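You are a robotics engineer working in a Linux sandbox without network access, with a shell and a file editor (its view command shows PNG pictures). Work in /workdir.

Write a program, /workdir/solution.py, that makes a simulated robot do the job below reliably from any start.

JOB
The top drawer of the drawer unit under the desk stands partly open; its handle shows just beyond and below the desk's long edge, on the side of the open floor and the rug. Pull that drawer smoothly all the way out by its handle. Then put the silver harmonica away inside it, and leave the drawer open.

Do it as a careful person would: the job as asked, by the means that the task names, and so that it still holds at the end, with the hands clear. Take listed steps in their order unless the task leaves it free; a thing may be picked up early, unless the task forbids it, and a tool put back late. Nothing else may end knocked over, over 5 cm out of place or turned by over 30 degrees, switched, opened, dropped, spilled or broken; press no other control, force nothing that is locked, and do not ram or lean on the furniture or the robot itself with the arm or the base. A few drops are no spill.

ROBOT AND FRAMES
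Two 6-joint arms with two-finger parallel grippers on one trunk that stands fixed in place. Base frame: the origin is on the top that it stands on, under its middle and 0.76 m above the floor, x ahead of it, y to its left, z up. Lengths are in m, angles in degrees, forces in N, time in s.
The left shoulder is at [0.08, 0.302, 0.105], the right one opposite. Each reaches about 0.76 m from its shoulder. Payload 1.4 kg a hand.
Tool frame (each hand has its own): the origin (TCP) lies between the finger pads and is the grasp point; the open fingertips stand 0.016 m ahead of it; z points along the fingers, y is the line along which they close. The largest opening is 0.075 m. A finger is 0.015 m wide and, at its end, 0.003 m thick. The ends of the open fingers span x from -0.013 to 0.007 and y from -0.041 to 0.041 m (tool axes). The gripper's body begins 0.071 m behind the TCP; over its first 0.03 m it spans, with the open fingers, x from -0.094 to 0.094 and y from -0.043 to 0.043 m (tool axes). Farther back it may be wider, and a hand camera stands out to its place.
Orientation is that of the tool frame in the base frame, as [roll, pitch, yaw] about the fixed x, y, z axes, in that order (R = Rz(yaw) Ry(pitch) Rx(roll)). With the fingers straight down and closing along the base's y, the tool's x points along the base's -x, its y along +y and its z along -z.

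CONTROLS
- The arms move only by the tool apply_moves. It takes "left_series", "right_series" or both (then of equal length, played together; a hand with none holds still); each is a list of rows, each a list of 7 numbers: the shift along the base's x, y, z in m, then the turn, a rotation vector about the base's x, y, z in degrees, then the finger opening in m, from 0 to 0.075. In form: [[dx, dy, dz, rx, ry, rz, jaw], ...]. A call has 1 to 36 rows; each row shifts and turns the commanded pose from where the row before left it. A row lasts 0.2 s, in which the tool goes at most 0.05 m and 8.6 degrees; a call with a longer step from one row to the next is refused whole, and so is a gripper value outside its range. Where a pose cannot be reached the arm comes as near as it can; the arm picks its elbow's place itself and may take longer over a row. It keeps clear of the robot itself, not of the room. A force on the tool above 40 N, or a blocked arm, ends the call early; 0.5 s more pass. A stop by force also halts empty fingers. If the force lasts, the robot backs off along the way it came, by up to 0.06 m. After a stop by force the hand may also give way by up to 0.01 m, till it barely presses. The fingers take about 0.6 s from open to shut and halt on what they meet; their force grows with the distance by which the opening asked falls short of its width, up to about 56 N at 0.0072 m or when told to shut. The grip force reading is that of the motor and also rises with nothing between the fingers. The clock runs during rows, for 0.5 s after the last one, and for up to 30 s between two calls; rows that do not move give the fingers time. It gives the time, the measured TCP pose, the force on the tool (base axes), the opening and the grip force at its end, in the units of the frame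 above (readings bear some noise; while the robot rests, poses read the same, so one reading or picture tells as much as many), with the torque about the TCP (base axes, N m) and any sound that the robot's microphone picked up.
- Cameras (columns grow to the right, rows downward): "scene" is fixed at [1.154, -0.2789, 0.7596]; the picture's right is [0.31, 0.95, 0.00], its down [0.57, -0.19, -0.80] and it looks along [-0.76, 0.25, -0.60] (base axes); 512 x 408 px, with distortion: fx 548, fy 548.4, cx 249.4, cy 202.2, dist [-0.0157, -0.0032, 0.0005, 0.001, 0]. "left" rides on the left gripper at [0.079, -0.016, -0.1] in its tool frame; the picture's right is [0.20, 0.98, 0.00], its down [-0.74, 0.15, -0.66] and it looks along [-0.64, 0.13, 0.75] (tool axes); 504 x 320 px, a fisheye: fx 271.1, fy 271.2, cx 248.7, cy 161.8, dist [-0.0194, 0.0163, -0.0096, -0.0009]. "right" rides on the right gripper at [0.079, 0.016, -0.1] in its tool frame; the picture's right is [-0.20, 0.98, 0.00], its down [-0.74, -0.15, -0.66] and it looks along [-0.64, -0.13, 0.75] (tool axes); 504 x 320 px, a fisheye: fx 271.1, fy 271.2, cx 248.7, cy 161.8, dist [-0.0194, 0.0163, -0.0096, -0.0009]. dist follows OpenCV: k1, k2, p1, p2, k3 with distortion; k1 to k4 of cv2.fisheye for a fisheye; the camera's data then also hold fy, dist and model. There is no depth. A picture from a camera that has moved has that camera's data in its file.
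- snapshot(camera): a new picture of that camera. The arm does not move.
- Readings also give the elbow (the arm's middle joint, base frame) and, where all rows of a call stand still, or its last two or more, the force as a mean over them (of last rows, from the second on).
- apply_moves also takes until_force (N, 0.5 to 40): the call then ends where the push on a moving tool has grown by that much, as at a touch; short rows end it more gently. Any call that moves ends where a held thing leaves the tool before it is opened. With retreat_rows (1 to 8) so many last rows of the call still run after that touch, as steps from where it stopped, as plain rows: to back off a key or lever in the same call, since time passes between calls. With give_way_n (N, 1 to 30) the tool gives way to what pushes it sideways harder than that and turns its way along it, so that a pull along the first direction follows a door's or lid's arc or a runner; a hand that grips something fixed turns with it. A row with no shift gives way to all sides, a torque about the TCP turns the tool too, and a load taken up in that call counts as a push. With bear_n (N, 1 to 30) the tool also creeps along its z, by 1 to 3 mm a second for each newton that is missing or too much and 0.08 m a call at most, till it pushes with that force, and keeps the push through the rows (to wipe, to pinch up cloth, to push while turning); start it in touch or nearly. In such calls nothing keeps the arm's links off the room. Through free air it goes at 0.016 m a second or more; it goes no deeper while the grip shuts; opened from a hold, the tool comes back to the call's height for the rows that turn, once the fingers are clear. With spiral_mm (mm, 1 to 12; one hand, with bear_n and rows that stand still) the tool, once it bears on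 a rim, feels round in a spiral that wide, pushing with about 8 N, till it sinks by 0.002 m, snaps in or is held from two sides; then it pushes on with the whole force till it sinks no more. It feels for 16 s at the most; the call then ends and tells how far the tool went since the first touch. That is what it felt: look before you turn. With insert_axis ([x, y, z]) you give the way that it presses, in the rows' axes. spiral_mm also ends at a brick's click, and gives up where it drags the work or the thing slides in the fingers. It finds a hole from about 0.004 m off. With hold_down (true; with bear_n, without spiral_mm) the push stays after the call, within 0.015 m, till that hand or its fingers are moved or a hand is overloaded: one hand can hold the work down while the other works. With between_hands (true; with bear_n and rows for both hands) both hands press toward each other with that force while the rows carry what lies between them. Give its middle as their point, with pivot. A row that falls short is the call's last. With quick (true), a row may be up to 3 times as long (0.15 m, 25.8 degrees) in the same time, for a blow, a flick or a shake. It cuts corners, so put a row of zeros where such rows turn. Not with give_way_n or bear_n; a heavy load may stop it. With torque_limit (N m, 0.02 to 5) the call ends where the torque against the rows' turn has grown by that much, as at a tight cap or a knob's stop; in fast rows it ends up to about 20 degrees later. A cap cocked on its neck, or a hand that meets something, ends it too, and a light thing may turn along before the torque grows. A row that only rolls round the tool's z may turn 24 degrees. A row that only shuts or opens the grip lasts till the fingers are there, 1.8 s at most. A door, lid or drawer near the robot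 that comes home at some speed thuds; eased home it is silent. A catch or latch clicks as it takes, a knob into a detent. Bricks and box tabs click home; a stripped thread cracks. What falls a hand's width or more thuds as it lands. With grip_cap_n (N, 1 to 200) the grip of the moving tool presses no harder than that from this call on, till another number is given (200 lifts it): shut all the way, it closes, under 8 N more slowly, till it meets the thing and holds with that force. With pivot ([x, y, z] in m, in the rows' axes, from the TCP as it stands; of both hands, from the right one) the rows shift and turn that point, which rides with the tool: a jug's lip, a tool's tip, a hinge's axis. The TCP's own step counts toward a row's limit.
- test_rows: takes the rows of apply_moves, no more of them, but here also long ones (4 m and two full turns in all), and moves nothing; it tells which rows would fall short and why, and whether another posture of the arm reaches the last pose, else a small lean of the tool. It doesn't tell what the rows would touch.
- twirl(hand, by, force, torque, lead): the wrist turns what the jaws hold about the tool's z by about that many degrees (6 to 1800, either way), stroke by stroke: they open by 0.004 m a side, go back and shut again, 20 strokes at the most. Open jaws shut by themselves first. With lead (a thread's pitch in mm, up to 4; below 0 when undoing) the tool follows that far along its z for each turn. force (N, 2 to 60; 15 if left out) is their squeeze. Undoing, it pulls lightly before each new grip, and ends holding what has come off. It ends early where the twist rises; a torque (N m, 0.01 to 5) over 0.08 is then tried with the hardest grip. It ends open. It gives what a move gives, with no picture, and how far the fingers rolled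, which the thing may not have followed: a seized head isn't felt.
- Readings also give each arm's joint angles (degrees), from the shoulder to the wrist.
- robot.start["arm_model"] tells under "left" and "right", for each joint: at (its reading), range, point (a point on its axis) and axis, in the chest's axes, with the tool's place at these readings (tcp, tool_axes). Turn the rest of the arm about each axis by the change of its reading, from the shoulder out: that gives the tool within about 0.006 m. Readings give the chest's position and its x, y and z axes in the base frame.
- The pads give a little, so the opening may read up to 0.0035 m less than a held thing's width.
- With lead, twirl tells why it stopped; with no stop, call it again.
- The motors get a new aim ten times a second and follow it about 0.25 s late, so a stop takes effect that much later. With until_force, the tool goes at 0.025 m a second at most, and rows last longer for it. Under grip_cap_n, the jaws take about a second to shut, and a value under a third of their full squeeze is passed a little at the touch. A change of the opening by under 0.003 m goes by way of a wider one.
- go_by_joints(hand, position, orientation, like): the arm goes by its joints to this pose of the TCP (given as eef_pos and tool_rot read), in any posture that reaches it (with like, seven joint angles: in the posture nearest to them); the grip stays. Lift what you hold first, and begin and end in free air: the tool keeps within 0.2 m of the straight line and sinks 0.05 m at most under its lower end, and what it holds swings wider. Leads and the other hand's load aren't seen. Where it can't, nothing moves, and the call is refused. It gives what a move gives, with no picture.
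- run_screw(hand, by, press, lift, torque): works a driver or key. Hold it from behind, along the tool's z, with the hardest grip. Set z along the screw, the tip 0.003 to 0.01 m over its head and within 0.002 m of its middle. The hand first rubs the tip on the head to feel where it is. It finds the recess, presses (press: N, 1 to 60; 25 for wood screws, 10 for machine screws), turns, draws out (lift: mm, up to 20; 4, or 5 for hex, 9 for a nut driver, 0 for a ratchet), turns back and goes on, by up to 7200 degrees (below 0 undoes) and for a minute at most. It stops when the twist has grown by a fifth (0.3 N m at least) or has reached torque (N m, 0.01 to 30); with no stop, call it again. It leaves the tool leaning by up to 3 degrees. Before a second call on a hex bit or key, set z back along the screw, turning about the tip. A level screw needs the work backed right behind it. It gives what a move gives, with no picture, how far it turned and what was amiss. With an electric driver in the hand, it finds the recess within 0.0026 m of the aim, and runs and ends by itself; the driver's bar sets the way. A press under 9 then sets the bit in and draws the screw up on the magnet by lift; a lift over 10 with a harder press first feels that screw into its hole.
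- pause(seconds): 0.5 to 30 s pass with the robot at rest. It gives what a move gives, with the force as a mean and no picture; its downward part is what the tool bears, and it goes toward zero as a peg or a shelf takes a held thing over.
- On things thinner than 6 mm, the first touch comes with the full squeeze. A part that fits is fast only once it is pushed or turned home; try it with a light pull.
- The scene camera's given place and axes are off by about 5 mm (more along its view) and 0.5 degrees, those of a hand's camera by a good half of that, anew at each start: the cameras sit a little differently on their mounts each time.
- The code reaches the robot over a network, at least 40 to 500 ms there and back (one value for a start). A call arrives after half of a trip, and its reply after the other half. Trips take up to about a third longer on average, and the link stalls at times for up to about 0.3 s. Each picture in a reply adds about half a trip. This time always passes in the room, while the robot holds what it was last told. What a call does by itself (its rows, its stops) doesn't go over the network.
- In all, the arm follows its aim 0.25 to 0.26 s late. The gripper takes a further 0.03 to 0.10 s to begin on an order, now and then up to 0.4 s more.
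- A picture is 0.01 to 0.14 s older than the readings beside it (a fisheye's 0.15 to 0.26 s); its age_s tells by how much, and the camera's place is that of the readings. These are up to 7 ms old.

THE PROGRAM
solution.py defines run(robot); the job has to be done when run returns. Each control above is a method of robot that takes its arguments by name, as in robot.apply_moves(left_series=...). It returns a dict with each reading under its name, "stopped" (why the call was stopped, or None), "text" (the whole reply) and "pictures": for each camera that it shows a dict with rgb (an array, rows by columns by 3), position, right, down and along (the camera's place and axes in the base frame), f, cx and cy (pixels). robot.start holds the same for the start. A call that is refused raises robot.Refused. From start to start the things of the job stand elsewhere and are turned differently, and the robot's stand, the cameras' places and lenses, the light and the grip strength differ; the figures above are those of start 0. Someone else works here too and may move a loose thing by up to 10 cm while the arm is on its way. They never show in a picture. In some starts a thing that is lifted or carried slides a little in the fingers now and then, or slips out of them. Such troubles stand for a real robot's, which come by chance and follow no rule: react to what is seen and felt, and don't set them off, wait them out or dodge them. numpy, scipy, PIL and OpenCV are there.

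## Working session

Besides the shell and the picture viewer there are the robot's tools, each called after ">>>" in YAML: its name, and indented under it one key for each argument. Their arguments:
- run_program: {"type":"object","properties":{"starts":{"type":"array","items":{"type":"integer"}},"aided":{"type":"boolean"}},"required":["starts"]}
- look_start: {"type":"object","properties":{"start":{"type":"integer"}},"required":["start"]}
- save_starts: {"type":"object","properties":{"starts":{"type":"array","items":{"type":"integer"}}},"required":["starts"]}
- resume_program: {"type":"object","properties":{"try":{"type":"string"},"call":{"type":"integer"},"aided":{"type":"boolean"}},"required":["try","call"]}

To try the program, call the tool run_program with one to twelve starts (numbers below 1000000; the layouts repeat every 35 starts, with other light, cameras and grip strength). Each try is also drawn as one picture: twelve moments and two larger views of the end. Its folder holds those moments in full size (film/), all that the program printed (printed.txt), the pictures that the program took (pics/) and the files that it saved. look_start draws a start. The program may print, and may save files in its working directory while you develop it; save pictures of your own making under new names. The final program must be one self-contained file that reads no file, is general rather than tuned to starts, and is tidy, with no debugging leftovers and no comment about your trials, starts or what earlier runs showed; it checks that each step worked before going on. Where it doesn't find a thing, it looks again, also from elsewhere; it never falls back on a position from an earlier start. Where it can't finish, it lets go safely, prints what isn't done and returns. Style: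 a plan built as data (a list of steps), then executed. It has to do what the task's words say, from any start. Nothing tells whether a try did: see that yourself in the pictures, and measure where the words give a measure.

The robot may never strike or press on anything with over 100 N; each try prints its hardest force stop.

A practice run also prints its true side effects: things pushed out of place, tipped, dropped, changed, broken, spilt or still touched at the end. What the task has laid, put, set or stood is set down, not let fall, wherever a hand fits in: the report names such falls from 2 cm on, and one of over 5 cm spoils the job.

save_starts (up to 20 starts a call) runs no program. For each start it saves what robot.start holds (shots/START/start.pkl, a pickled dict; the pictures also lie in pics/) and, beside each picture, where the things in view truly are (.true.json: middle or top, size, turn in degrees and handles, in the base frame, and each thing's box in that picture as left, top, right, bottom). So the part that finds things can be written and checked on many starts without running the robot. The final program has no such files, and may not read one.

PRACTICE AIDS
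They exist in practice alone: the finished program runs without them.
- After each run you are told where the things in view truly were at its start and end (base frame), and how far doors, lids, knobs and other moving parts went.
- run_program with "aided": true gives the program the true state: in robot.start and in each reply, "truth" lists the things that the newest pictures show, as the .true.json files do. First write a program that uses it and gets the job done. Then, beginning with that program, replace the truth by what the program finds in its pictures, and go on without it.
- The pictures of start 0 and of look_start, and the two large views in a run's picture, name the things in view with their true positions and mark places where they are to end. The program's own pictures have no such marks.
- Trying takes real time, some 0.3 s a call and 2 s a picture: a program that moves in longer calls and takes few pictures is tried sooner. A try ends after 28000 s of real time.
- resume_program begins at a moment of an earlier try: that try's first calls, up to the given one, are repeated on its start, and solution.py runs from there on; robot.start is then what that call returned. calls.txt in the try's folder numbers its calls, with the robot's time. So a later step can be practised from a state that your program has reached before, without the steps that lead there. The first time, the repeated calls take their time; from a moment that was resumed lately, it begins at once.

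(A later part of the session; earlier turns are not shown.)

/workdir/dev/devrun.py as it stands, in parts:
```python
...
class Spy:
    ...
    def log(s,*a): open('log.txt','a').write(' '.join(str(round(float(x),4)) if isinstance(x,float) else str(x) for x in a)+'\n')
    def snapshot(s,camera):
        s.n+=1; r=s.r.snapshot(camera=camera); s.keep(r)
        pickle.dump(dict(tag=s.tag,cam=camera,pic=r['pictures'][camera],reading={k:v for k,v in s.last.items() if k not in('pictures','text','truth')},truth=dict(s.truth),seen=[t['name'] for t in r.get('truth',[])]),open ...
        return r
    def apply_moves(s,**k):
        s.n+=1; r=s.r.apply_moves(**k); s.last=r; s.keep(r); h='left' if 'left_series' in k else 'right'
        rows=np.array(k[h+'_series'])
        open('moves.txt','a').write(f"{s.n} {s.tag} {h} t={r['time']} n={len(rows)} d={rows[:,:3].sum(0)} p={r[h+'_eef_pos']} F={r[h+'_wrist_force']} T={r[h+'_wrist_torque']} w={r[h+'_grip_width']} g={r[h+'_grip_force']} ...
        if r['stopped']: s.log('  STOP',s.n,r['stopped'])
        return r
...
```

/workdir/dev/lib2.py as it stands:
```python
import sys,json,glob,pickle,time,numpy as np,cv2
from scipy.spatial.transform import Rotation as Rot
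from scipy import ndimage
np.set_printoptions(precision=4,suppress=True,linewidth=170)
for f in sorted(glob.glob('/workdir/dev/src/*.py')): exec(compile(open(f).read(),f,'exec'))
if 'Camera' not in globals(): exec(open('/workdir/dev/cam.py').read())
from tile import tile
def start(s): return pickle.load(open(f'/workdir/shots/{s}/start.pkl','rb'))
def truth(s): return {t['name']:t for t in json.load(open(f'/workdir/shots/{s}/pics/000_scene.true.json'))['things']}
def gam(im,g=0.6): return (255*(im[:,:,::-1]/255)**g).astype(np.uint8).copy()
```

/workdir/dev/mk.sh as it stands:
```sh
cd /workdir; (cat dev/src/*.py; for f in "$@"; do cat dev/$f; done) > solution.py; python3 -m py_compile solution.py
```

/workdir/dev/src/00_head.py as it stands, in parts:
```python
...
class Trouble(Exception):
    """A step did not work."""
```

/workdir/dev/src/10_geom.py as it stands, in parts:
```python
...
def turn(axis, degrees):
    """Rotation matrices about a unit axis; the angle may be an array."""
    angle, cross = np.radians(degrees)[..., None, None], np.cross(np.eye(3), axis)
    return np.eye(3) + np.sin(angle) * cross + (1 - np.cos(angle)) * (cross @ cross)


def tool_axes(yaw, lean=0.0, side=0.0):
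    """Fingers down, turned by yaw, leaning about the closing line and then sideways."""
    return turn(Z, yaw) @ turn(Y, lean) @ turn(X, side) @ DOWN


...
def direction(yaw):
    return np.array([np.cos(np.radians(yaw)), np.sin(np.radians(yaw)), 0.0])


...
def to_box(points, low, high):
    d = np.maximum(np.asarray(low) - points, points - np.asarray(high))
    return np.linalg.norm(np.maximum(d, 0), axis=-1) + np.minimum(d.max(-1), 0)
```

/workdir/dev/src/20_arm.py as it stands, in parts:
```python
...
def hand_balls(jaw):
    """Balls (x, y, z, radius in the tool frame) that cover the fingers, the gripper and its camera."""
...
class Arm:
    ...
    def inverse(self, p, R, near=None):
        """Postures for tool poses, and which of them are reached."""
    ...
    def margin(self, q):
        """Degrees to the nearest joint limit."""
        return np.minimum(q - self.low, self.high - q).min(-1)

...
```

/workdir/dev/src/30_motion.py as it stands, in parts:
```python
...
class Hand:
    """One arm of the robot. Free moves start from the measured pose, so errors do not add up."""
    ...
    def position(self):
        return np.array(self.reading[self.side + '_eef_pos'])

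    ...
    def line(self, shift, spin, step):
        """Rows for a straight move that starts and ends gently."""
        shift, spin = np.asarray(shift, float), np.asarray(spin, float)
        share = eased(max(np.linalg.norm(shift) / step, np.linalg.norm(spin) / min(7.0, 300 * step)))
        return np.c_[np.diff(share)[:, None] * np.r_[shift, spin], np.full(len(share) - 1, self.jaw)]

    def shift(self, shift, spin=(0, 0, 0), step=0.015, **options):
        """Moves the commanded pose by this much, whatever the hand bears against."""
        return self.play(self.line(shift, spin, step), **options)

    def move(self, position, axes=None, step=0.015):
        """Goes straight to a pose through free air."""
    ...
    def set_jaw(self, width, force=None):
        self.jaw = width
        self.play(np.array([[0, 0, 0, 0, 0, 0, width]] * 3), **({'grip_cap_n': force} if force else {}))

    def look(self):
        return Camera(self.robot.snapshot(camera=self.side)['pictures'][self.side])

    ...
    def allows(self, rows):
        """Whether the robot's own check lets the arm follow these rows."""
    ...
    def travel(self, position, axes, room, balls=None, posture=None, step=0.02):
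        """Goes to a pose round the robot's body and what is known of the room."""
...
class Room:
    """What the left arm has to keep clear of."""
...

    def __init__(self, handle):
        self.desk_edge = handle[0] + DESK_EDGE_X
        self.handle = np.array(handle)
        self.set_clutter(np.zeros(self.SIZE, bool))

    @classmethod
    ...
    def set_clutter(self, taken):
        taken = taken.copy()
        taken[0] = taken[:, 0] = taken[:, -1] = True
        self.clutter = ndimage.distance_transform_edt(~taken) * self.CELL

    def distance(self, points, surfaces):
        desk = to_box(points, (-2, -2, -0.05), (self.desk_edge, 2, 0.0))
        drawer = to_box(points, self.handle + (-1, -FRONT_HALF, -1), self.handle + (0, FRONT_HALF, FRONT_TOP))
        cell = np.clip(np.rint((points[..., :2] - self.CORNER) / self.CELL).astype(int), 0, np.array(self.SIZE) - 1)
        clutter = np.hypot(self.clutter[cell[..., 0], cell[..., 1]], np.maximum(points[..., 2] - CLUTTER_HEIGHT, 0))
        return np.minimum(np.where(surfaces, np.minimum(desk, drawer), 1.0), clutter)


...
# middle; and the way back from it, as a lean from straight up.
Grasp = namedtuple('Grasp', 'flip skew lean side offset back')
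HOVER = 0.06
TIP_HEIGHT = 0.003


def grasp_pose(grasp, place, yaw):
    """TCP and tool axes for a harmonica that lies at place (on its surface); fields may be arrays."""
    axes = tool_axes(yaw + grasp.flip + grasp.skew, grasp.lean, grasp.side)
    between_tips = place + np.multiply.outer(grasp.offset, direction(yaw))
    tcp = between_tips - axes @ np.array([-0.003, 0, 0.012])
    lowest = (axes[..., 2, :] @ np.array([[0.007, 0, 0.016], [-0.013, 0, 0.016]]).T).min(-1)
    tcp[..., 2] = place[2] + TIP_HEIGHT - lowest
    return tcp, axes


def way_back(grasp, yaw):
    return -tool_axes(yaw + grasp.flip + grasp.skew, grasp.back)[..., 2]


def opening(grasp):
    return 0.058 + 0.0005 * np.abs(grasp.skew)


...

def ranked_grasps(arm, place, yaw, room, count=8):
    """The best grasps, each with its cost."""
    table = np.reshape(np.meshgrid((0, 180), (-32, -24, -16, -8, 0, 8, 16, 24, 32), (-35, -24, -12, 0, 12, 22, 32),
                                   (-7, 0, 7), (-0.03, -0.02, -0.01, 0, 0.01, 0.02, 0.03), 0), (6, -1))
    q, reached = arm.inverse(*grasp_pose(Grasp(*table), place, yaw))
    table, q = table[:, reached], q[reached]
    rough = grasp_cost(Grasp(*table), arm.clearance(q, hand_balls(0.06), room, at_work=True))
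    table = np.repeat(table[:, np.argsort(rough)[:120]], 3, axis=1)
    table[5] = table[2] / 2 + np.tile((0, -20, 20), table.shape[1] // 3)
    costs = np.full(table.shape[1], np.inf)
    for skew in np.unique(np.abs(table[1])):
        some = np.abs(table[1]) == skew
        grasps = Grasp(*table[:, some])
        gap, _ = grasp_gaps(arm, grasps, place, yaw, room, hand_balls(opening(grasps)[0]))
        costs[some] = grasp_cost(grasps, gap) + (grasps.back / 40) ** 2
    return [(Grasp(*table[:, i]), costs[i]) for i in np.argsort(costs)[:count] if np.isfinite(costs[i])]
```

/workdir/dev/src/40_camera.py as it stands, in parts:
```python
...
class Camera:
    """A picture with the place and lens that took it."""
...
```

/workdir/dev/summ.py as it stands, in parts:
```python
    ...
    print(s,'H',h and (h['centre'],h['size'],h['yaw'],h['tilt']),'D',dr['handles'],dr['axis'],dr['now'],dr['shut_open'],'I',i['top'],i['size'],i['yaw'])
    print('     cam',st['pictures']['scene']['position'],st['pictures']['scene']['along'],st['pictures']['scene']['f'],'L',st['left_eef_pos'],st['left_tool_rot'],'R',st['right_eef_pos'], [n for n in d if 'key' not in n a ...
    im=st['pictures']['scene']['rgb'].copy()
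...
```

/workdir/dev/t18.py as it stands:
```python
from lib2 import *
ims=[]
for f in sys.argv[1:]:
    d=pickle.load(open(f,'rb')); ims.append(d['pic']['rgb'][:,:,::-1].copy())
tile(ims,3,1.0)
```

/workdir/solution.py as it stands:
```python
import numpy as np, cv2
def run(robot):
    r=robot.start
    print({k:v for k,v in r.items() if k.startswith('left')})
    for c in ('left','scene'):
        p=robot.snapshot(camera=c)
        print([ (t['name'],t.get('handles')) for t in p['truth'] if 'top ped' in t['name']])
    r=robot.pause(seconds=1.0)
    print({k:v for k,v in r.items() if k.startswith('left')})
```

View /workdir/dev/v.png

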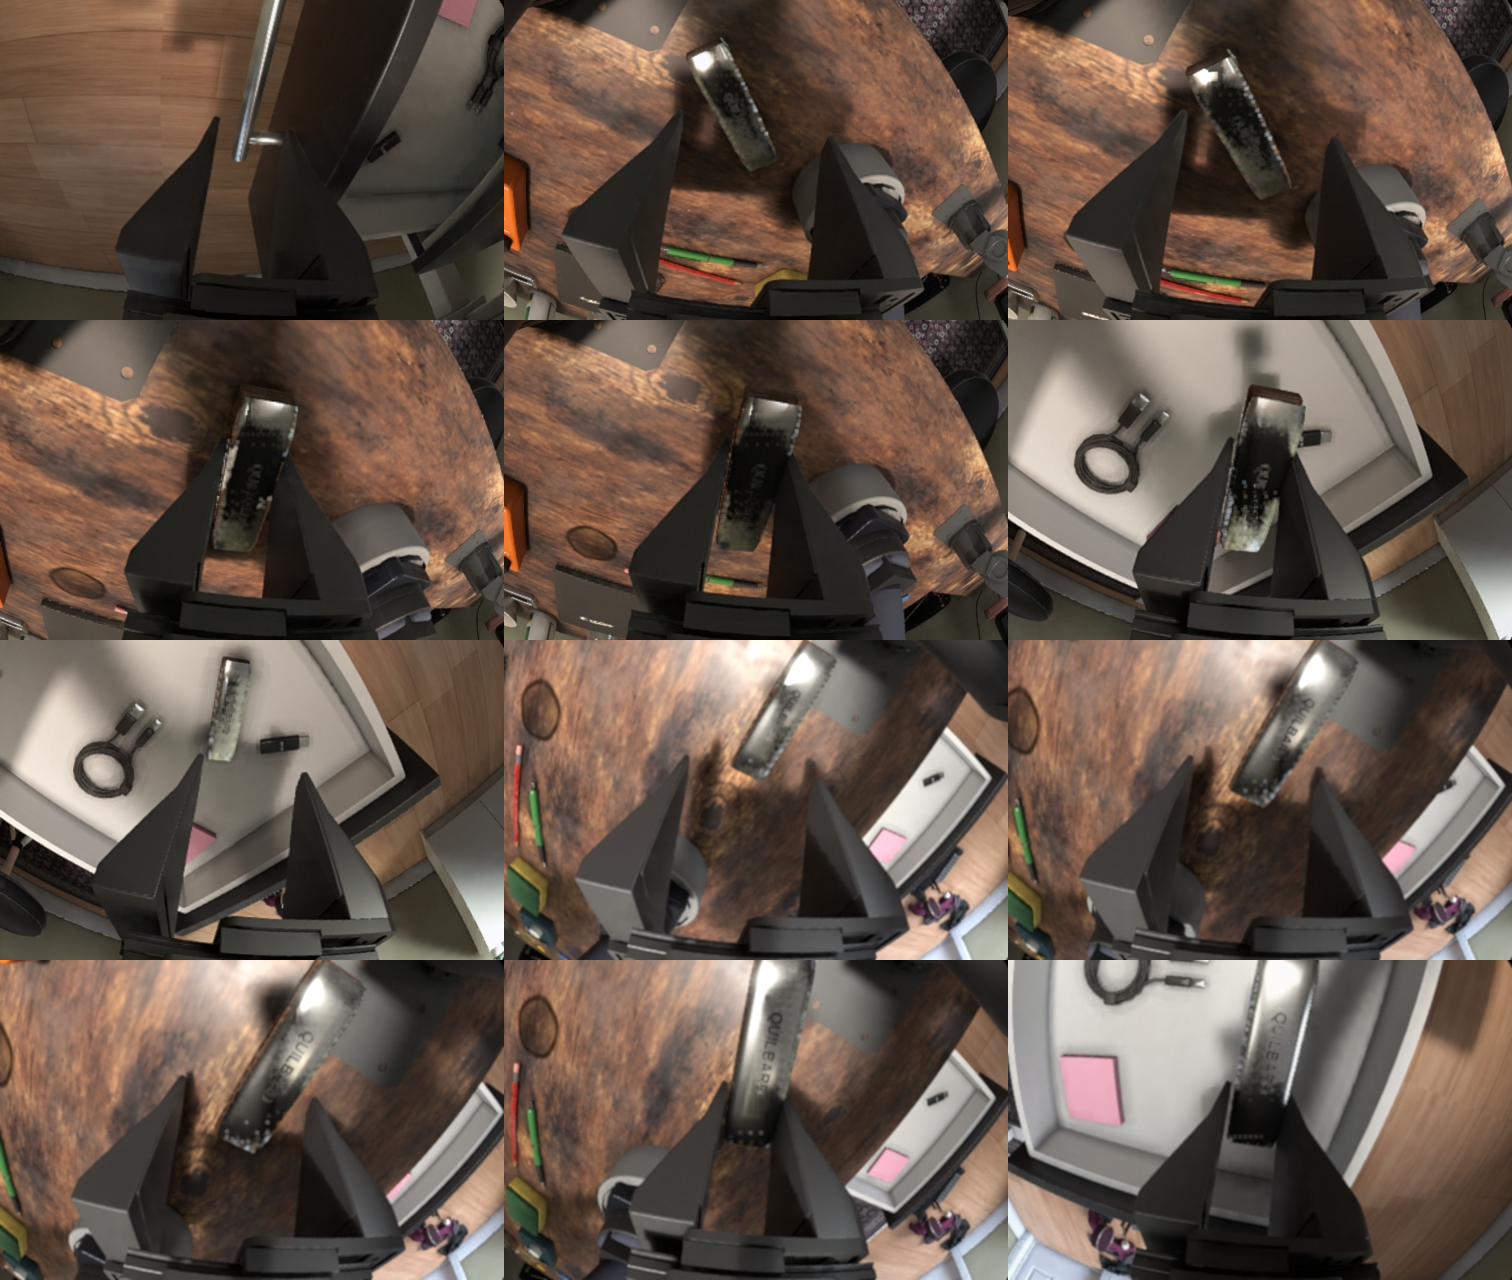

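```bash
cd /workdir/dev; cat > src/70_job.py <<'E'

# ---------------------------------------------------------------- the job

ASIDE = np.array([0.25, 0.5, 0.13])     # here the left hand hides nothing from the scene camera
BAR_DEPTH = 0.005                       # the bar is gripped this far ahead of the TCP
GRIP_TILTS, HOOK_TILT, HOOK_JAW = (-8.0, 5.0), 10.0, 0.07
FIRM_LAG = 0.024                        # with its command this far ahead, the hand pulls harder than the runners hold


def pulling_axes(tilt):
    """Fingers down and closing along x, their tips tilted away from the robot."""
    return turn(Y, -tilt) @ tool_axes(90.0)


class Job:
    def __init__(self, robot):
        self.robot = robot
        self.left, self.right = Hand(robot, 'left'), Hand(robot, 'right')
        self.room = Room()
        self.drawer_out = self.carrying = self.stowed = False
        self.harmonica = self.grasp = self.spot = None

    def scene(self):
        return Camera(self.robot.snapshot(camera='scene')['pictures']['scene'])

    def step_aside(self):
        self.left.travel(ASIDE, tool_axes(50.0), self.room, step=0.035)

    def make_room(self):
        """Takes the right hand to its own side."""
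        own_side = self.right.arm.points[0] * [1, 1, 0] + (0.32, 0, 0.14)
        if self.right.position[1] > own_side[1] + 0.06:
            self.right.move(own_side, DOWN, step=0.03)

    # ------------------------------------------------------------ the drawer

    def find_handle(self):
        self.room.put_drawer(self.see_handle())

    def hold_on_bar(self):
        """The place on the bar, well between the posts, that lets the arm reach farthest."""
        return self.room.handle + Y * np.clip(self.left.arm.points[0, 1] - 0.044 - self.room.handle[1], -0.028, 0.028)

    def reach(self, start, tilt):
        """How far along x the hand can go from start with the elbow still bent."""
        way = np.arange(0.0, 0.45, 0.002)
        q, reached = self.left.arm.inverse(start + way[:, None] * X, pulling_axes(np.full(len(way), tilt)))
        return way[reached & (q[:, 2] > 30)].max(initial=0.0)

    def beyond_grip(self):
        return self.drawer_out or self.reach(self.hold_on_bar(), GRIP_TILTS[1]) < 0.06

    def grip_handle(self):
        hand, axes = self.left, pulling_axes(GRIP_TILTS[0])
        hand.set_jaw(0.034)
        hand.travel(self.hold_on_bar() - 0.11 * axes[:, 2], axes, self.room, step=0.03)
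        for distance in (0.06, 0.03):
            self.room.handle = self.see_handle_close()
            hand.move(self.hold_on_bar() - distance * axes[:, 2], axes, step=0.012)
        self.room.handle = self.see_handle_close()
        if hand.shift(self.hold_on_bar() - BAR_DEPTH * axes[:, 2] - hand.position, step=0.005, until_force=14):
            raise Trouble('the fingers met something on the way to the handle')
        hand.set_jaw(0.0, force=22)
        if not 0.007 < hand.width < 0.02:
            raise Trouble('the fingers did not close on the handle')

    def draw(self, tilt, end_tilt):
        """One slow, even pull as far as the arm reaches or the drawer gives; then the pull is taken away.

        Tells how far the hand got and whether the drawer held it back."""
        hand, start = self.left, self.left.position
        way = self.reach(start, end_tilt)
        stopped = hand.shift(way * X, (tilt - end_tilt) * Y, max(0.005, way / 32), until_force=15)
        got = hand.position[0] - start[0]
        self.note('draw', start, way, got, stopped and stopped[:30], hand.reading['left_tool_rot'], hand.reading['left_wrist_force'])
        if not stopped:
            hand.shift(-0.8 * max(way - got, 0) * X, step=0.006)
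        return got, bool(stopped) or way - got > FIRM_LAG

    def pull_drawer(self):
        hand, before = self.left, self.left.position[0]
        self.draw(*GRIP_TILTS)
        if hand.width < 0.007:
            raise Trouble('the handle slipped out of the fingers')
        self.room.handle[0] += hand.position[0] - before
        hand.set_jaw(0.022)
        hand.shift(0.09 * Z, step=0.012)

    def hook_handle(self):
        """The grip may end short of the stop; the outer finger of the open hand, behind the bar, reaches farther."""
        hand, axes = self.left, pulling_axes(HOOK_TILT)
        outer_tip = axes @ (-0.003, -HOOK_JAW / 2, 0.016)
        inner_tip = axes @ (-0.003, HOOK_JAW / 2, 0.016)

        def hook(height):
            return self.hold_on_bar() + (FRONT_X / 2 - outer_tip[0], 0, height - inner_tip[2])
        hand.travel(hook(0.085), axes, self.room)
        hand.set_jaw(HOOK_JAW)
        self.room.handle = self.see_handle_close()
        hand.move(hook(0.06), axes, step=0.01)
        self.room.handle = self.see_handle_close()
        hand.move(hook(0.02), axes, step=0.008)
        self.room.handle = self.see_handle_close()
        self.touch_down(hook(FLOOR_Z), 0.002)
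        if hand.position[2] > hook(FLOOR_Z + 0.016)[2]:
            raise Trouble('the finger did not get behind the handle')
        hand.shift(0.005 * Z)
        hand.look()

    def ease_to_stop(self):
        hand = self.left
        for _ in range(4):
            got, held_back = self.draw(HOOK_TILT, HOOK_TILT)
            if got < 0.005:
                break
        self.room.handle[0] = hand.position[0] + HOOK_JAW / 2 + 0.005 + BAR_RADIUS
        hand.look()
        hand.shift(-0.009 * X, step=0.005)
        hand.shift(0.11 * Z, step=0.012)
        hand.look()
        if got >= 0.005 or not held_back:
            raise Trouble("the drawer's stop was not felt")
        self.drawer_out = True

    # ------------------------------------------------------------ the harmonica

    def find_harmonica(self):
        self.step_aside()
        self.harmonica = self.see_harmonica()
        self.spot = self.room.handle + (-0.235, 0.075, FLOOR_Z)

    def hover(self):
        """Goes over the harmonica, ready for the best grasp, and follows it until it lies where it is expected."""
        hand, self.grasp = self.left, None
        for _ in range(5):
            for grasp in ranked_grasps(hand.arm, self.harmonica, self.room, self.grasp):
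                tcp, axes = grasp_pose(grasp, self.harmonica)
                back = HOVER * way_back(grasp, self.harmonica)
                if abs(opening(grasp) - hand.jaw) > 0.002:
                    hand.set_jaw(opening(grasp))
                hand.travel(tcp + back, axes, self.room)
                self.note('grasp', np.array(grasp))
                if hand.allows(hand.line(-back, (0, 0, 0), 0.01)):
                    break
            else:
                raise Trouble('the harmonica cannot be reached where it lies')
            self.grasp = grasp
            if self.look_again() < 0.008:
                return
        raise Trouble('the harmonica does not stay in one place')

    def look_again(self):
        """Updates the harmonica's pose from the hand's camera; tells how far its ends are from where they were."""
        old, seen = self.harmonica, self.see_harmonica_close()
        twist = (seen.yaw - old.yaw + 90) % 180 - 90
        self.harmonica = Lie(seen.place, old.yaw + twist)
        return np.linalg.norm(seen.place - old.place) + abs(np.radians(twist)) * HARMONICA[0] / 2

    def touch_down(self, target, beyond):
        """Lowers the hand to a target and up to so much beyond, until it touches; then takes the push away."""
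        hand = self.left
        goal = target - beyond * Z
        stopped = hand.shift(goal - hand.position, step=0.004, until_force=8)
        self.note('touch', bool(stopped), hand.position - target, hand.reading['left_wrist_force'])
        if not stopped:
            hand.shift(max(hand.position[2] - goal[2], 0) * Z, step=0.004)
        return stopped

    def pick(self):
        hand = self.left
        tcp, axes = grasp_pose(self.grasp, self.harmonica)
        back = way_back(self.grasp, self.harmonica)
        hand.move(tcp + 0.034 * back, axes, step=0.008)
        if self.look_again() > 0.012:
            raise Trouble('the harmonica has moved')
        tcp, axes = grasp_pose(self.grasp, self.harmonica)
        hand.move(tcp + 0.034 * back, axes, step=0.008)
        self.touch_down(tcp, 0.009)
        if hand.position[2] > tcp[2] + 0.016:
            raise Trouble('the fingers came down on something')
        hand.shift(0.002 * Z)
        hand.look()
        hand.set_jaw(0.0, force=35)
        self.note('width', hand.width, hand.position - tcp)
        hand.look()
        self.carrying = True
        hand.shift(0.045 * back, step=0.008)
        self.note('width', hand.width)
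        hand.look()
        if not self.holding():
            raise Trouble('the harmonica is not in the fingers')
        self.grasp = self.grasp._replace(skew=0.0, side=0.0)

    def holding(self):
        return self.carrying and 0.016 < self.left.width < 0.045

    def loaded_balls(self):
        """The hand's balls and those of the harmonica in it."""
        tcp, axes = grasp_pose(self.grasp, Lie(np.zeros(3), 0.0))
        along = np.linspace(-0.04, 0.04, 5)[:, None] * X + HARMONICA[2] / 2 * Z
        return np.vstack([hand_balls(HARMONICA[1]), np.c_[(along - tcp) @ axes, np.full(5, 0.012)]])

    def carry(self):
        hand = self.left
        poses = [grasp_pose(self.grasp, Lie(self.spot, yaw)) for yaw in np.arange(0.0, 360, 10)]
        tcp, axes = (np.array(part) for part in zip(*poses))
        q, reached = hand.arm.inverse(tcp, axes)
        high, reached_high = hand.arm.inverse(tcp * [1, 1, 0] + 0.06 * Z, axes)
        cost = np.where(reached & reached_high, np.abs(high - hand.posture)[:, 5] + 5 * np.maximum(20 - hand.arm.margin(q), 0), np.inf)
        best = np.argmin(cost)
        self.down = tcp[best], axes[best]
        hand.travel(tcp[best] * [1, 1, 0] + 0.06 * Z, axes[best], self.room, self.loaded_balls(), step=0.015)
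        self.note('width', hand.width)
        hand.move(tcp[best] + 0.1 * Z, axes[best], step=0.02)
        hand.look()
        if not self.holding():
            raise Trouble('the harmonica slipped out of the fingers')

    def set_down(self):
        hand, (tcp, axes) = self.left, self.down
        hand.move(tcp + 0.03 * Z, axes, step=0.015)
        self.note('width', hand.width)
        self.touch_down(tcp, 0.012)
        hand.set_jaw(0.05)
        self.carrying = False
        hand.shift(0.06 * Z)
        hand.look()
        hand.shift(0.07 * Z)
        hand.look()
        self.stowed = True

    def check(self):
        self.step_aside()
        self.scene()

    # ------------------------------------------------------------ after a trouble

    def get_clear(self):
        """Lets go of anything but the harmonica and rises into free air."""
        hand = self.left
        if not self.holding():
            self.carrying = False
            if hand.jaw == 0:
                hand.set_jaw(hand.width + 0.012)
        height = -self.room.depth(hand.position) + 0.1
        if hand.position[2] < height:
            hand.shift((height - hand.position[2]) * Z, step=0.01)

    def give_up(self):
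        pass


Step = namedtuple('Step', 'aim action needless')


def drawer_out(job):
    return job.drawer_out


def in_hand(job):
    return job.holding() or job.stowed


def stowed(job):
    return job.stowed


def never(job):
    return False


PLAN = [
    Step('move the right arm out of the way', Job.make_room, never),
    Step("find the top drawer's handle", Job.find_handle, drawer_out),
    Step('grip the handle', Job.grip_handle, Job.beyond_grip),
    Step('pull the drawer out', Job.pull_drawer, Job.beyond_grip),
    Step('hook a finger behind the handle', Job.hook_handle, drawer_out),
    Step('ease the drawer against its stop', Job.ease_to_stop, drawer_out),
    Step('find the harmonica', Job.find_harmonica, in_hand),
    Step('reach over the harmonica', Job.hover, in_hand),
    Step('pick the harmonica up', Job.pick, in_hand),
    Step('carry the harmonica into the drawer', Job.carry, stowed),
    Step('set the harmonica down', Job.set_down, stowed),
    Step('take the hand away and check the result', Job.check, never),
]
E
python3 - <<'E'
import re
p='src/30_motion.py'; s=open(p).read()
s=s.replace('''    def __init__(self, handle):
        self.desk_edge = handle[0] + DESK_EDGE_X
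        self.handle = np.array(handle)
        self.set_clutter(np.zeros(self.SIZE, bool))
''','''    def __init__(self):
        self.desk_edge, self.handle = np.inf, None
        self.set_clutter(np.zeros(self.SIZE, bool))

    def put_drawer(self, handle):
        self.desk_edge, self.handle = min(self.desk_edge, handle[0] + DESK_EDGE_X), np.array(handle)

    def depth(self, point):
        """How far below the desk's top the surface under a point lies."""
        return 0.0 if point[0] < self.desk_edge else -self.handle[2]
''')
s=s.replace('''        desk = to_box(points, (-2, -2, -0.05), (self.desk_edge, 2, 0.0))
        drawer = to_box(points, self.handle + (-1, -FRONT_HALF, -1), self.handle + (0, FRONT_HALF, FRONT_TOP))
''','''        furniture = to_box(points, (-2, -2, -0.05), (self.desk_edge, 2, 0.0))
        if self.handle is not None:
            drawer = self.handle + (-1, -FRONT_HALF, -1), self.handle + (0, FRONT_HALF, FRONT_TOP)
            furniture = np.minimum(furniture, to_box(points, *drawer))
''').replace('np.where(surfaces, np.minimum(desk, drawer), 1.0)','np.where(surfaces, furniture, 1.0)')
s=s.replace('''Grasp = namedtuple('Grasp', 'flip skew lean side offset back')
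''','''Grasp = namedtuple('Grasp', 'flip skew lean side offset back')
Lie = namedtuple('Lie', 'place yaw')        # the middle of the harmonica's underside, and the heading of its length
''')
s=s.replace('''def grasp_pose(grasp, place, yaw):
    """TCP and tool axes for a harmonica that lies at place (on its surface); fields may be arrays."""
    axes = tool_axes(yaw + grasp.flip + grasp.skew, grasp.lean, grasp.side)
    between_tips = place + np.multiply.outer(grasp.offset, direction(yaw))
''','''def grasp_pose(grasp, lie):
    """TCP and tool axes for a grasp, whose fields may be arrays."""
    axes = tool_axes(lie.yaw + grasp.flip + grasp.skew, grasp.lean, grasp.side)
    between_tips = lie.place + np.multiply.outer(grasp.offset, direction(lie.yaw))
''').replace('tcp[..., 2] = place[2] +','tcp[..., 2] = lie.place[2] +')
s=s.replace('def way_back(grasp, yaw):\n    return -tool_axes(yaw +','def way_back(grasp, lie):\n    return -tool_axes(lie.yaw +')
s=s.replace('grasp, place, yaw','grasp, lie').replace('way_back(grasp, yaw)','way_back(grasp, lie)').replace('Grasp(*table), place, yaw','Grasp(*table), lie').replace('grasps, place, yaw','grasps, lie')
s=s.replace('''def ranked_grasps(arm, place, yaw, room, count=8):
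    """The best grasps, each with its cost."""''','''def ranked_grasps(arm, lie, room, present=None, count=8):
    """The best grasps; the present one is kept unless another is clearly better."""''')
s=s.replace('''    costs = np.full(table.shape[1], np.inf)
''','''    if present is not None:
        table = np.c_[table, present]
    costs = np.full(table.shape[1], np.inf)
''')
s=s.replace('''    return [(Grasp(*table[:, i]), costs[i]) for i in''','''    if present is not None:
        costs[-1] = 0.8 * costs[-1] - 3
    return [Grasp(*table[:, i]) for i in''')
open(p,'w').write(s)
E
cat > aided1.py <<'E'
class TJob(Job):
    def note(s,*a): s.robot.log(' ',*a)
    def see_handle(s):
        s.scene()
        if not hasattr(s,'sv'):
            s.sv=1; s.robot.tag='survey_handle'
            s.left.travel(np.array([0.42,0.17,0.06]),tool_axes(90.0),s.room,step=0.035); s.left.look()
        return np.array(s.robot.truth['top pedestal drawer']['handles'][0])
    def see_handle_close(s): s.left.look(); return np.array(s.robot.truth['top pedestal drawer']['handles'][0])
    def th(s):
        h=s.robot.truth['harmonica']; s.note('harm',h['centre'],h['yaw']); return Lie(np.array(h['centre'])-[0,0,0.0105],h['yaw'])
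    def see_harmonica(s):
        s.scene()
        if not hasattr(s,'sv2'):
            s.sv2=1; s.robot.tag='survey_harm'
            try: s.left.travel(np.array([0.17,0.14,0.17]),tool_axes(180.0),s.room,step=0.035); s.left.look()
            except Trouble as e: s.note('survey',e)
        return s.th()
    def see_harmonica_close(s): s.left.look(); return s.th()
def run(robot):
    spy=Spy(robot); job=TJob(spy)
    for _ in range(5):
        try:
            for step in PLAN:
                if not step.needless(job):
                    spy.tag=step.action.__name__; spy.log(spy.tag,spy.n)
                    getattr(job,spy.tag)()
            return
        except (Trouble,robot.Refused) as e:
            spy.log('TROUBLE',e); spy.tag='clear'; job.left.look(); job.get_clear()
        except Exception: spy.log(traceback.format_exc()[-500:]); return
E
sed -i "s/if r\['stopped'\]: s.log('  STOP',s.n,r\['stopped'\])/if r['stopped'] and 'as was asked' not in r['stopped']: s.log('  STOP',s.n,r['stopped'])/; s/ q={r\[h+'_joint angles'\]} {r\['stopped'\]}.*\\\\n\")/ r={r[h+'_tool_rot']} q={r[h+'_joint angles']} {(r['stopped'] or '')[:60]}\\\\n\")/" devrun.py; grep -n "moves.txt" devrun.py; sh mk.sh devrun.py aided1.py
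```

```text
17:        open('moves.txt','a').write(f"{s.n} {s.tag} {h} t={r['time']} n={len(rows)} d={rows[:,:3].sum(0)} p={r[h+'_eef_pos']} F={r[h+'_wrist_force']} T={r[h+'_wrist_torque']} w={r[h+'_grip_width']} g={r[h+'_grip_force']} r={r[h+'_tool_rot']} q={r[h+'_joint angles']} {(r['stopped'] or '')[:60]}\n")
```

>>> run_program:
  starts: [9,3,8]
  aided: true

```text
start 9: the program ran to its end; ended at 134 s after 78 calls; force stops 0; side effects: none; picture: runs/010_start9/film.png
truly, at the start (base frame, m): top pedestal drawer middle [0.137, 0.12, -0.257], slid to 0.21 (shut 0.0, open 0.455); harmonica middle [0.11, 0.131, 0.011], turned 122.0 degrees; top pedestal drawer inside top [0.077, 0.12, -0.27], turned 90.0 degrees; forward arrow key middle [0.485, -0.714, 0.009], slid to -0.0 (shut 0.0, open 0.002); down arrow key middle [0.503, -0.713, 0.009], slid to -0.0 (shut 0.0, open 0.002); drive pedal middle [-0.13, 0.215, 0.018], turned 90.0 degrees; echo pedal middle [-0.13, 0.335, 0.018], turned 90.0 degrees; back arrow key middle [0.521, -0.711, 0.009], slid to -0.0 (shut 0.0, open 0.002)
truly, at the end (base frame, m): top pedestal drawer middle [0.382, 0.12, -0.257], slid to 0.455 (shut 0.0, open 0.455); harmonica middle [0.386, 0.198, -0.259], turned -179.0 degrees; top pedestal drawer inside top [0.322, 0.12, -0.27], turned 90.0 degrees; wireless headphones middle [-0.165, 0.57, 0.037], turned 100.0 degrees; echo pedal middle [-0.13, 0.335, 0.018], turned 90.0 degrees; forward arrow key middle [0.485, -0.714, 0.009], slid to -0.0 (shut 0.0, open 0.002); down arrow key middle [0.503, -0.713, 0.009], slid to -0.0 (shut 0.0, open 0.002); back arrow key middle [0.521, -0.711, 0.009], slid to -0.0 (shut 0.0, open 0.002); echo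 mix knob middle [-0.166, 0.352, 0.043], turned to 135.0 degrees (shut 0.0, open 270.0)
truly, parts that move: top pedestal drawer slides from 0 (shut) to 455 (open) mm: 210 at the start, 210 to 455 on the way, 455 at the end; forward arrow key slides from 0 (shut) to 2 (open) mm: -0 at the start, -0 to -0 on the way, -0 at the end; down arrow key slides from 0 (shut) to 2 (open) mm: -0 at the start, -0 to -0 on the way, -0 at the end; back arrow key slides from 0 (shut) to 2 (open) mm: -0 at the start, -0 to -0 on the way, -0 at the end; drive gain knob turns from 0 (shut) to 270 (open) degrees: 135 at the start, 135 to 135 on the way, 135 at the end; drive tone knob turns from 0 (shut) to 270 (open) degrees: 135 at the start, 135 to 135 on the way, 135 at the end; echo mix knob turns from 0 (shut) to 270 (open) degrees: 135 at the start, 135 to 135 on the way, 135 at the end; tempo dial turns from 0 (shut) to 270 (open) degrees: 67.5 at the start, 67.5 to 67.5 on the way, 67.5 at the end

start 3: the program ran to its end; ended at 292 s after 151 calls; force stops 0; side effects: none; picture: runs/010_start3/film.png
truly, at the start (base frame, m): top pedestal drawer middle [0.087, 0.22, -0.257], slid to 0.21 (shut 0.0, open 0.455); harmonica middle [-0.011, 0.113, 0.011], turned 129.0 degrees; top pedestal drawer inside top [0.027, 0.22, -0.27], turned 90.0 degrees; memory stick middle [0.178, 0.307, -0.266], turned 145.0 degrees; sticky notes middle [0.192, 0.12, -0.265], turned 96.0 degrees
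truly, at the end (base frame, m): top pedestal drawer middle [0.332, 0.22, -0.257], slid to 0.455 (shut 0.0, open 0.455); harmonica middle [-0.01, 0.112, 0.011], turned 129.0 degrees; top pedestal drawer inside top [0.272, 0.22, -0.27], turned 90.0 degrees; pen middle [-0.16, 0.05, 0.005], turned -84.0 degrees; pencil middle [-0.2, 0.07, 0.004], turned -96.0 degrees; sponge middle [-0.19, -0.09, 0.016]; crumpled paper ball middle [-0.309, 0.01, 0.016]; notebook middle [-0.34, 0.16, 0.007], turned 92.0 degrees; forward arrow key middle [0.435, -0.614, 0.009], slid to -0.0 (shut 0.0, open 0.002); down arrow key middle [0.453, -0.613, 0.009], slid to -0.0 (shut 0.0, open 0.002); back arrow key middle [0.471, -0.612, 0.009], slid to -0.0 (shut 0.0, open 0.002); tempo dial middle [-0.182, -0.213, 0.035], turned to 67.5 degrees (shut 0.0, open 270.0); menu key middle [0.489, -0.61, 0.009], slid to -0.0 (shut 0.0, open 0.002); second alt key middle [0.51, -0.609, 0.009], slid to -0.0 (shut 0.0, open 0.002); second shift key middle [0.443, -0.632, 0.01], slid to -0.0 (shut 0.0, open 0.002); up arrow key middle [0.468, -0.63, 0.01], slid to -0.0 (shut 0.0, open 0.002)
truly, parts that move: top pedestal drawer slides from 0 (shut) to 455 (open) mm: 210 at the start, 210 to 455 on the way, 455 at the end; forward arrow key slides from 0 (shut) to 2 (open) mm: -0 at the start, -0 to -0 on the way, -0 at the end; down arrow key slides from 0 (shut) to 2 (open) mm: -0 at the start, -0 to -0 on the way, -0 at the end; back arrow key slides from 0 (shut) to 2 (open) mm: -0 at the start, -0 to -0 on the way, -0 at the end; menu key slides from 0 (shut) to 2 (open) mm: -0 at the start, -0 to -0 on the way, -0 at the end; second alt key slides from 0 (shut) to 2 (open) mm: -0 at the start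, -0 to -0 on the way, -0 at the end; second shift key slides from 0 (shut) to 2 (open) mm: -0 at the start, -0 to -0 on the way, -0 at the end; up arrow key slides from 0 (shut) to 2 (open) mm: -0 at the start, -0 to -0 on the way, -0 at the end

start 8: the program ran to its end; ended at 206 s after 105 calls; force stops 0; side effects: none; picture: runs/010_start8/film.png
truly, at the start (base frame, m): top pedestal drawer middle [0.087, 0.17, -0.257], slid to 0.21 (shut 0.0, open 0.455); harmonica middle [-0.057, 0.254, 0.011], turned -147.0 degrees; top pedestal drawer inside top [0.027, 0.17, -0.27], turned 90.0 degrees; sticky notes middle [0.192, 0.07, -0.265], turned 96.0 degrees; memory stick middle [0.178, 0.257, -0.266], turned 145.0 degrees; drive pedal footswitch middle [-0.144, 0.265, 0.046], slid to -0.0 (shut 0.0, open 0.002)
truly, at the end (base frame, m): top pedestal drawer middle [0.332, 0.17, -0.257], slid to 0.455 (shut 0.0, open 0.455); harmonica middle [-0.069, 0.121, 0.011], turned -99.0 degrees; top pedestal drawer inside top [0.272, 0.17, -0.27], turned 90.0 degrees; drive pedal footswitch middle [-0.144, 0.265, 0.046], slid to -0.0 (shut 0.0, open 0.002); pen middle [-0.16, 0.0, 0.005], turned -84.0 degrees; pencil middle [-0.2, 0.02, 0.004], turned -96.0 degrees; drive pedal middle [-0.18, 0.265, 0.018], turned 90.0 degrees; drive gain knob middle [-0.216, 0.248, 0.043], turned to 135.0 degrees (shut 0.0, open 270.0); drive tone knob middle [-0.216, 0.282, 0.043], turned to 135.0 degrees (shut 0.0, open 270.0); echo pedal middle [-0.18, 0.385, 0.018], turned 90.0 degrees; notebook middle [-0.34, 0.11, 0.007], turned 92.0 degrees; sponge middle [-0.19, -0.14, 0.016]; crumpled paper ball middle [-0.309, -0.04, 0.016]; patch lead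 middle [-0.308, 0.325, 0.011]; guitar capo middle [-0.412, 0.262, 0.006], turned -80.0 degrees; forward arrow key middle [0.435, -0.664, 0.009], slid to -0.0 (shut 0.0, open 0.002)
truly, parts that move: top pedestal drawer slides from 0 (shut) to 455 (open) mm: 210 at the start, 210 to 455 on the way, 455 at the end; drive pedal footswitch slides from 0 (shut) to 2 (open) mm: -0 at the start, -0 to -0 on the way, -0 at the end; forward arrow key slides from 0 (shut) to 2 (open) mm: -0 at the start, -0 to -0 on the way, -0 at the end; down arrow key slides from 0 (shut) to 2 (open) mm: -0 at the start, -0 to -0 on the way, -0 at the end; back arrow key slides from 0 (shut) to 2 (open) mm: -0 at the start, -0 to -0 on the way, -0 at the end; menu key slides from 0 (shut) to 2 (open) mm: -0 at the start, -0 to -0 on the way, -0 at the end; second alt key slides from 0 (shut) to 2 (open) mm: -0 at the start, -0 to -0 on the way, -0 at the end; second shift key slides from 0 (shut) to 2 (open) mm: -0 at the start, -0 to -0 on the way, -0 at the end
```

```bash
cd /workdir/runs; for s in 9 3 8; do echo == $s; cat 010_start$s/log.txt | cut -c1-200 | head -70; done
```

```text
== 9
make_room 0
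find_handle 0
grip_handle 4
pull_drawer 14
  draw [ 0.3768  0.1484 -0.2393] 0.212 0.1953 stopped in row 34 (left hand): [-179.3, -0.7, -90.8] [-10.0, 1.0, -5.4]
hook_handle 17
  touch False [ 0.0004  0.0003 -0.0002] [-4.9, 1.2, 8.5]
ease_to_stop 29
  draw [ 0.5116  0.1483 -0.2455] 0.096 0.0617 stopped in row 19 (left hand): [-174.2, 0.2, -90.7] [5.7, -2.0, -4.5]
  draw [ 0.5733  0.1489 -0.2466] 0.034 0.0046 stopped in row 6 (left hand):  [-176.2, -0.2, -91.3] [7.6, -1.3, -3.5]
find_harmonica 35
  survey a pose is out of reach
  harm [0.11, 0.131, 0.011] 122.0
hover 38
  grasp [180.   0.  12.   0.   0.   6.]
  harm [0.11, 0.131, 0.011] 122.0
pick 43
  harm [0.114, 0.04, 0.011] 122.0
TROUBLE the harmonica has moved
make_room 47
find_harmonica 47
  harm [0.114, 0.04, 0.011] 122.0
hover 50
  grasp [180.     0.    12.     0.    -0.01   6.  ]
  harm [0.114, 0.04, 0.011] 122.0
pick 54
  harm [0.114, 0.04, 0.011] 122.0
  touch True [-0.0005 -0.001  -0.0009] [0.6, 1.2, 0.7]
  width 0.0276 [ 0.0007 -0.0017 -0.0001]
  width 0.0276
carry 64
  width 0.0273
set_down 68
  width 0.0273
  touch True [-0.0026 -0.0001  0.0041] [-1.2, 1.0, -0.5]
check 75
== 3
make_room 0
find_handle 1
grip_handle 5
pull_drawer 15
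  draw [ 0.3303  0.2477 -0.2396] 0.27 0.2478 None [179.9, -0.2, -88.7] [-0.6, 0.3, 5.1]
hook_handle 19
  touch False [-0.0016  0.0004 -0.0007] [-3.6, 1.1, 6.8]
ease_to_stop 31
  draw [ 0.5059  0.2482 -0.2464] 0.112 0.0218 stopped in row 10 (left hand): [-173.7, -0.1, -90.3] [2.2, 0.1, -2.3]
  draw [ 0.5277  0.2473 -0.2474] 0.09 -0.0003 stopped in row 6 (left hand):  [-177.3, 0.0, -90.6] [3.5, 0.2, -1.6]
find_harmonica 37
  survey a pose is out of reach
  harm [-0.011, 0.113, 0.011] 129.0
hover 40
  grasp [0. 0. 0. 0. 0. 0.]
  harm [-0.011, 0.113, 0.011] 129.0
pick 46
  harm [-0.011, 0.113, 0.011] 129.0
  touch True [0.0014 0.0004 0.0158] [-0.3, 1.7, 0.1]
  width 0.0002 [0.0007 0.0001 0.0177]
  width 0.0002
TROUBLE the harmonica is not in the fingers
make_room 59
find_harmonica 59
  harm [-0.011, 0.113, 0.011] 129.0
hover 63
  grasp [0. 0. 0. 0. 0. 0.]
  harm [-0.011, 0.113, 0.011] 129.0
pick 69
  harm [-0.011, 0.113, 0.011] 129.0
  touch True [-0.0004  0.0006  0.0158] [-0.1, 1.5, 2.2]
  width 0.0 [ 0.0003 -0.0004  0.0176]
  width 0.0
TROUBLE the harmonica is not in the fingers
make_room 82
find_harmonica 82
  harm [-0.011, 0.113, 0.011] 129.0
hover 86
  grasp [0. 0. 0. 0. 0. 0.]
  harm [-0.011, 0.113, 0.011] 129.0
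pick 92
  harm [-0.011, 0.113, 0.011] 129.0
  touch True [ 0.0004 -0.0008  0.0157] [-0.6, 0.4, 2.9]
  width 0.0 [ 0.     -0.0012  0.0177]
  width 0.0
TROUBLE the harmonica is not in the fingers
make_room 105
find_harmonica 105
  harm [-0.01, 0.112, 0.011] 129.0
hover 109
  grasp [0. 0. 0. 0. 0. 0.]
  harm [-0.01, 0.112, 0.011] 129.0
pick 115
  harm [-0.01, 0.112, 0.011] 129.0
  touch True [0.0008 0.0009 0.0156] [-1.5, 0.5, 2.4]
  width 0.0003 [0.0005 0.0002 0.0176]
  width 0.0003
TROUBLE the harmonica is not in the fingers
make_room 128
find_harmonica 128
  harm [-0.01, 0.112, 0.011] 129.0
hover 132
  grasp [0. 0. 0. 0. 0. 0.]
  harm [-0.01, 0.112, 0.011] 129.0
pick 138
  harm [-0.01, 0.112, 0.011] 129.0
  touch True [-0.0003 -0.0007  0.0158] [0.4, 3.3, 1.4]
  width 0.0 [ 0.0003 -0.0017  0.0175]
  width 0.0
TROUBLE the harmonica is not in the fingers
== 8
make_room 0
TROUBLE the right arm did not get to where it should
make_room 4
find_handle 4
grip_handle 8
pull_drawer 18
  draw [ 0.3281  0.1976 -0.239 ] 0.268 0.2499 None [180.0, -0.2, -88.6] [-9.4, 2.3, 8.2]
hook_handle 22
  touch True [-0.0003 -0.0007  0.0022] [3.1, 0.8, 2.4]
ease_to_stop 33
  draw [ 0.5167  0.1972 -0.2435] 0.1 0.0091 stopped in row 8 (left hand):  [-173.9, 0.2, -90.4] [2.0, -0.4, -3.2]
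  draw [ 0.5258  0.1982 -0.2437] 0.09 -0.0005 stopped in row 6 (left hand):  [-177.8, 0.4, -91.0] [3.7, 0.0, -2.3]
find_harmonica 39
  survey a pose is out of reach
  harm [-0.057, 0.254, 0.011] -147.0
hover 42
  grasp [ 0.    0.   22.    0.    0.01 -9.  ]
  harm [-0.057, 0.254, 0.011] -147.0
pick 48
  harm [-0.057, 0.254, 0.011] -147.0
  touch True [0.0019 0.0017 0.0085] [-0.3, -0.6, -0.2]
  width 0.0274 [0.0009 0.0006 0.0099]
  width 0.0274
carry 58
  STOP 60 stopped in row 15 (left hand): the held thing left the tool; the commanded pose is now the measured one
TROUBLE the left arm was stopped (stopped in row 15 (left hand): the held thing left the tool; the commanded pose is now the measured one)
make_room 62
find_harmonica 62
  harm [-0.067, 0.121, 0.011] -99.0
hover 65
  grasp [  0.   0. -24.   0.   0.   8.]
  harm [-0.067, 0.121, 0.011] -99.0
pick 71
  harm [-0.067, 0.121, 0.011] -99.0
  touch True [-0.0014 -0.0035  0.0277] [1.7, 1.2, 0.5]
TROUBLE the fingers came down on something
make_room 77
find_harmonica 77
  harm [-0.068, 0.121, 0.011] -99.0
hover 80
  grasp [  0.   0. -24.   0.   0.   8.]
  harm [-0.068, 0.121, 0.011] -99.0
pick 85
  harm [-0.068, 0.121, 0.011] -99.0
  touch True [-0.001  -0.0031  0.0277] [3.4, 1.7, 1.2]
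TROUBLE the fingers came down on something
make_room 91
find_harmonica 91
  harm [-0.068, 0.121, 0.011] -99.0
hover 94
  grasp [  0.   0. -24.   0.   0.   8.]
  harm [-0.068, 0.121, 0.011] -99.0
pick 99
  harm [-0.068, 0.121, 0.011] -99.0
  touch True [-0.0008 -0.0048  0.0275] [2.2, 2.7, 0.8]
TROUBLE the fingers came down on something
```

```bash
cd /workdir/dev; head -3 ../runs/010_start8/moves.txt | cut -c1-260; grep -n "^5[6-9] \|^60 " ../runs/010_start8/moves.txt | cut -c1-260; ls ../runs/010_start9/*.pkl | xargs -n1 basename | tr '\n' ' '; python3 t18.py $(ls ../runs/010_start9/*_left.pkl | head -9)
```

```text
1 make_room right t=3.4 n=14 d=[ 0.0973 -0.3268  0.0202] p=[0.3985, -0.2982, 0.1375] F=[-4.9, 0.2, -4.1] T=[0.01, -0.48, -0.04] w=0.0751 g=0.1 r=[179.7, 4.5, 179.9] q=[0.2, 20.6, 0.0, 76.6, 78.2, 89.8, 0.3] 
2 make_room right t=4.8 n=3 d=[-0.0185 -0.0017  0.0025] p=[0.3952, -0.3004, 0.1351] F=[2.6, 0.5, -1.9] T=[0.04, -0.83, -0.01] w=0.0751 g=0.0 r=[-179.9, 3.6, -180.0] q=[0.0, 20.7, 0.0, 77.2, 78.5, 90.1, 0.0] 
3 make_room right t=5.9 n=3 d=[-0.0152  0.0005  0.0049] p=[0.3925, -0.3002, 0.1348] F=[3.4, 1.0, -3.2] T=[0.02, -0.99, 0.04] w=0.0751 g=0.1 r=[-179.9, 3.3, 180.0] q=[0.0, 20.4, 0.0, 77.8, 78.6, 90.1, 0.0] 
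34:57 pick left t=105.8 n=8 d=[0.0059 0.0038 0.0444] p=[-0.0612, 0.25, 0.0759] F=[-0.7, 0.0, -2.0] T=[0.0, 0.06, -0.04] w=0.0274 g=29.7 r=[179.9, -21.4, 32.8] q=[153.1, 0.3, 0.0, 123.3, 77.7, 87.9, 5.5] 
35:60 carry left t=114.6 n=32 d=[ 0.1258 -0.2012  0.0976] p=[-0.0692, 0.1164, 0.1783] F=[1.0, -0.5, 0.9] T=[-0.01, 0.01, -0.01] w=0.0 g=31.9 r=[175.5, 18.8, 42.2] q=[127.9, -17.3, 0.0, 106.8, 71.2, 91.3, -9.4] stopped in row 15 (left hand): the held thing left
s001_scene.pkl s004_left.pkl s008_left.pkl s010_left.pkl s012_left.pkl s021_left.pkl s023_left.pkl s025_left.pkl s029_left.pkl s032_left.pkl s035_left.pkl s038_scene.pkl s043_left.pkl s045_left.pkl s046_left.pkl s050_scene.pkl s054_left.pkl s056_left.pkl s060_left.pkl s062_left.pkl s064_left.pkl s068_left.pkl s073_left.pkl s075_left.pkl s078_scene.pkl 
```

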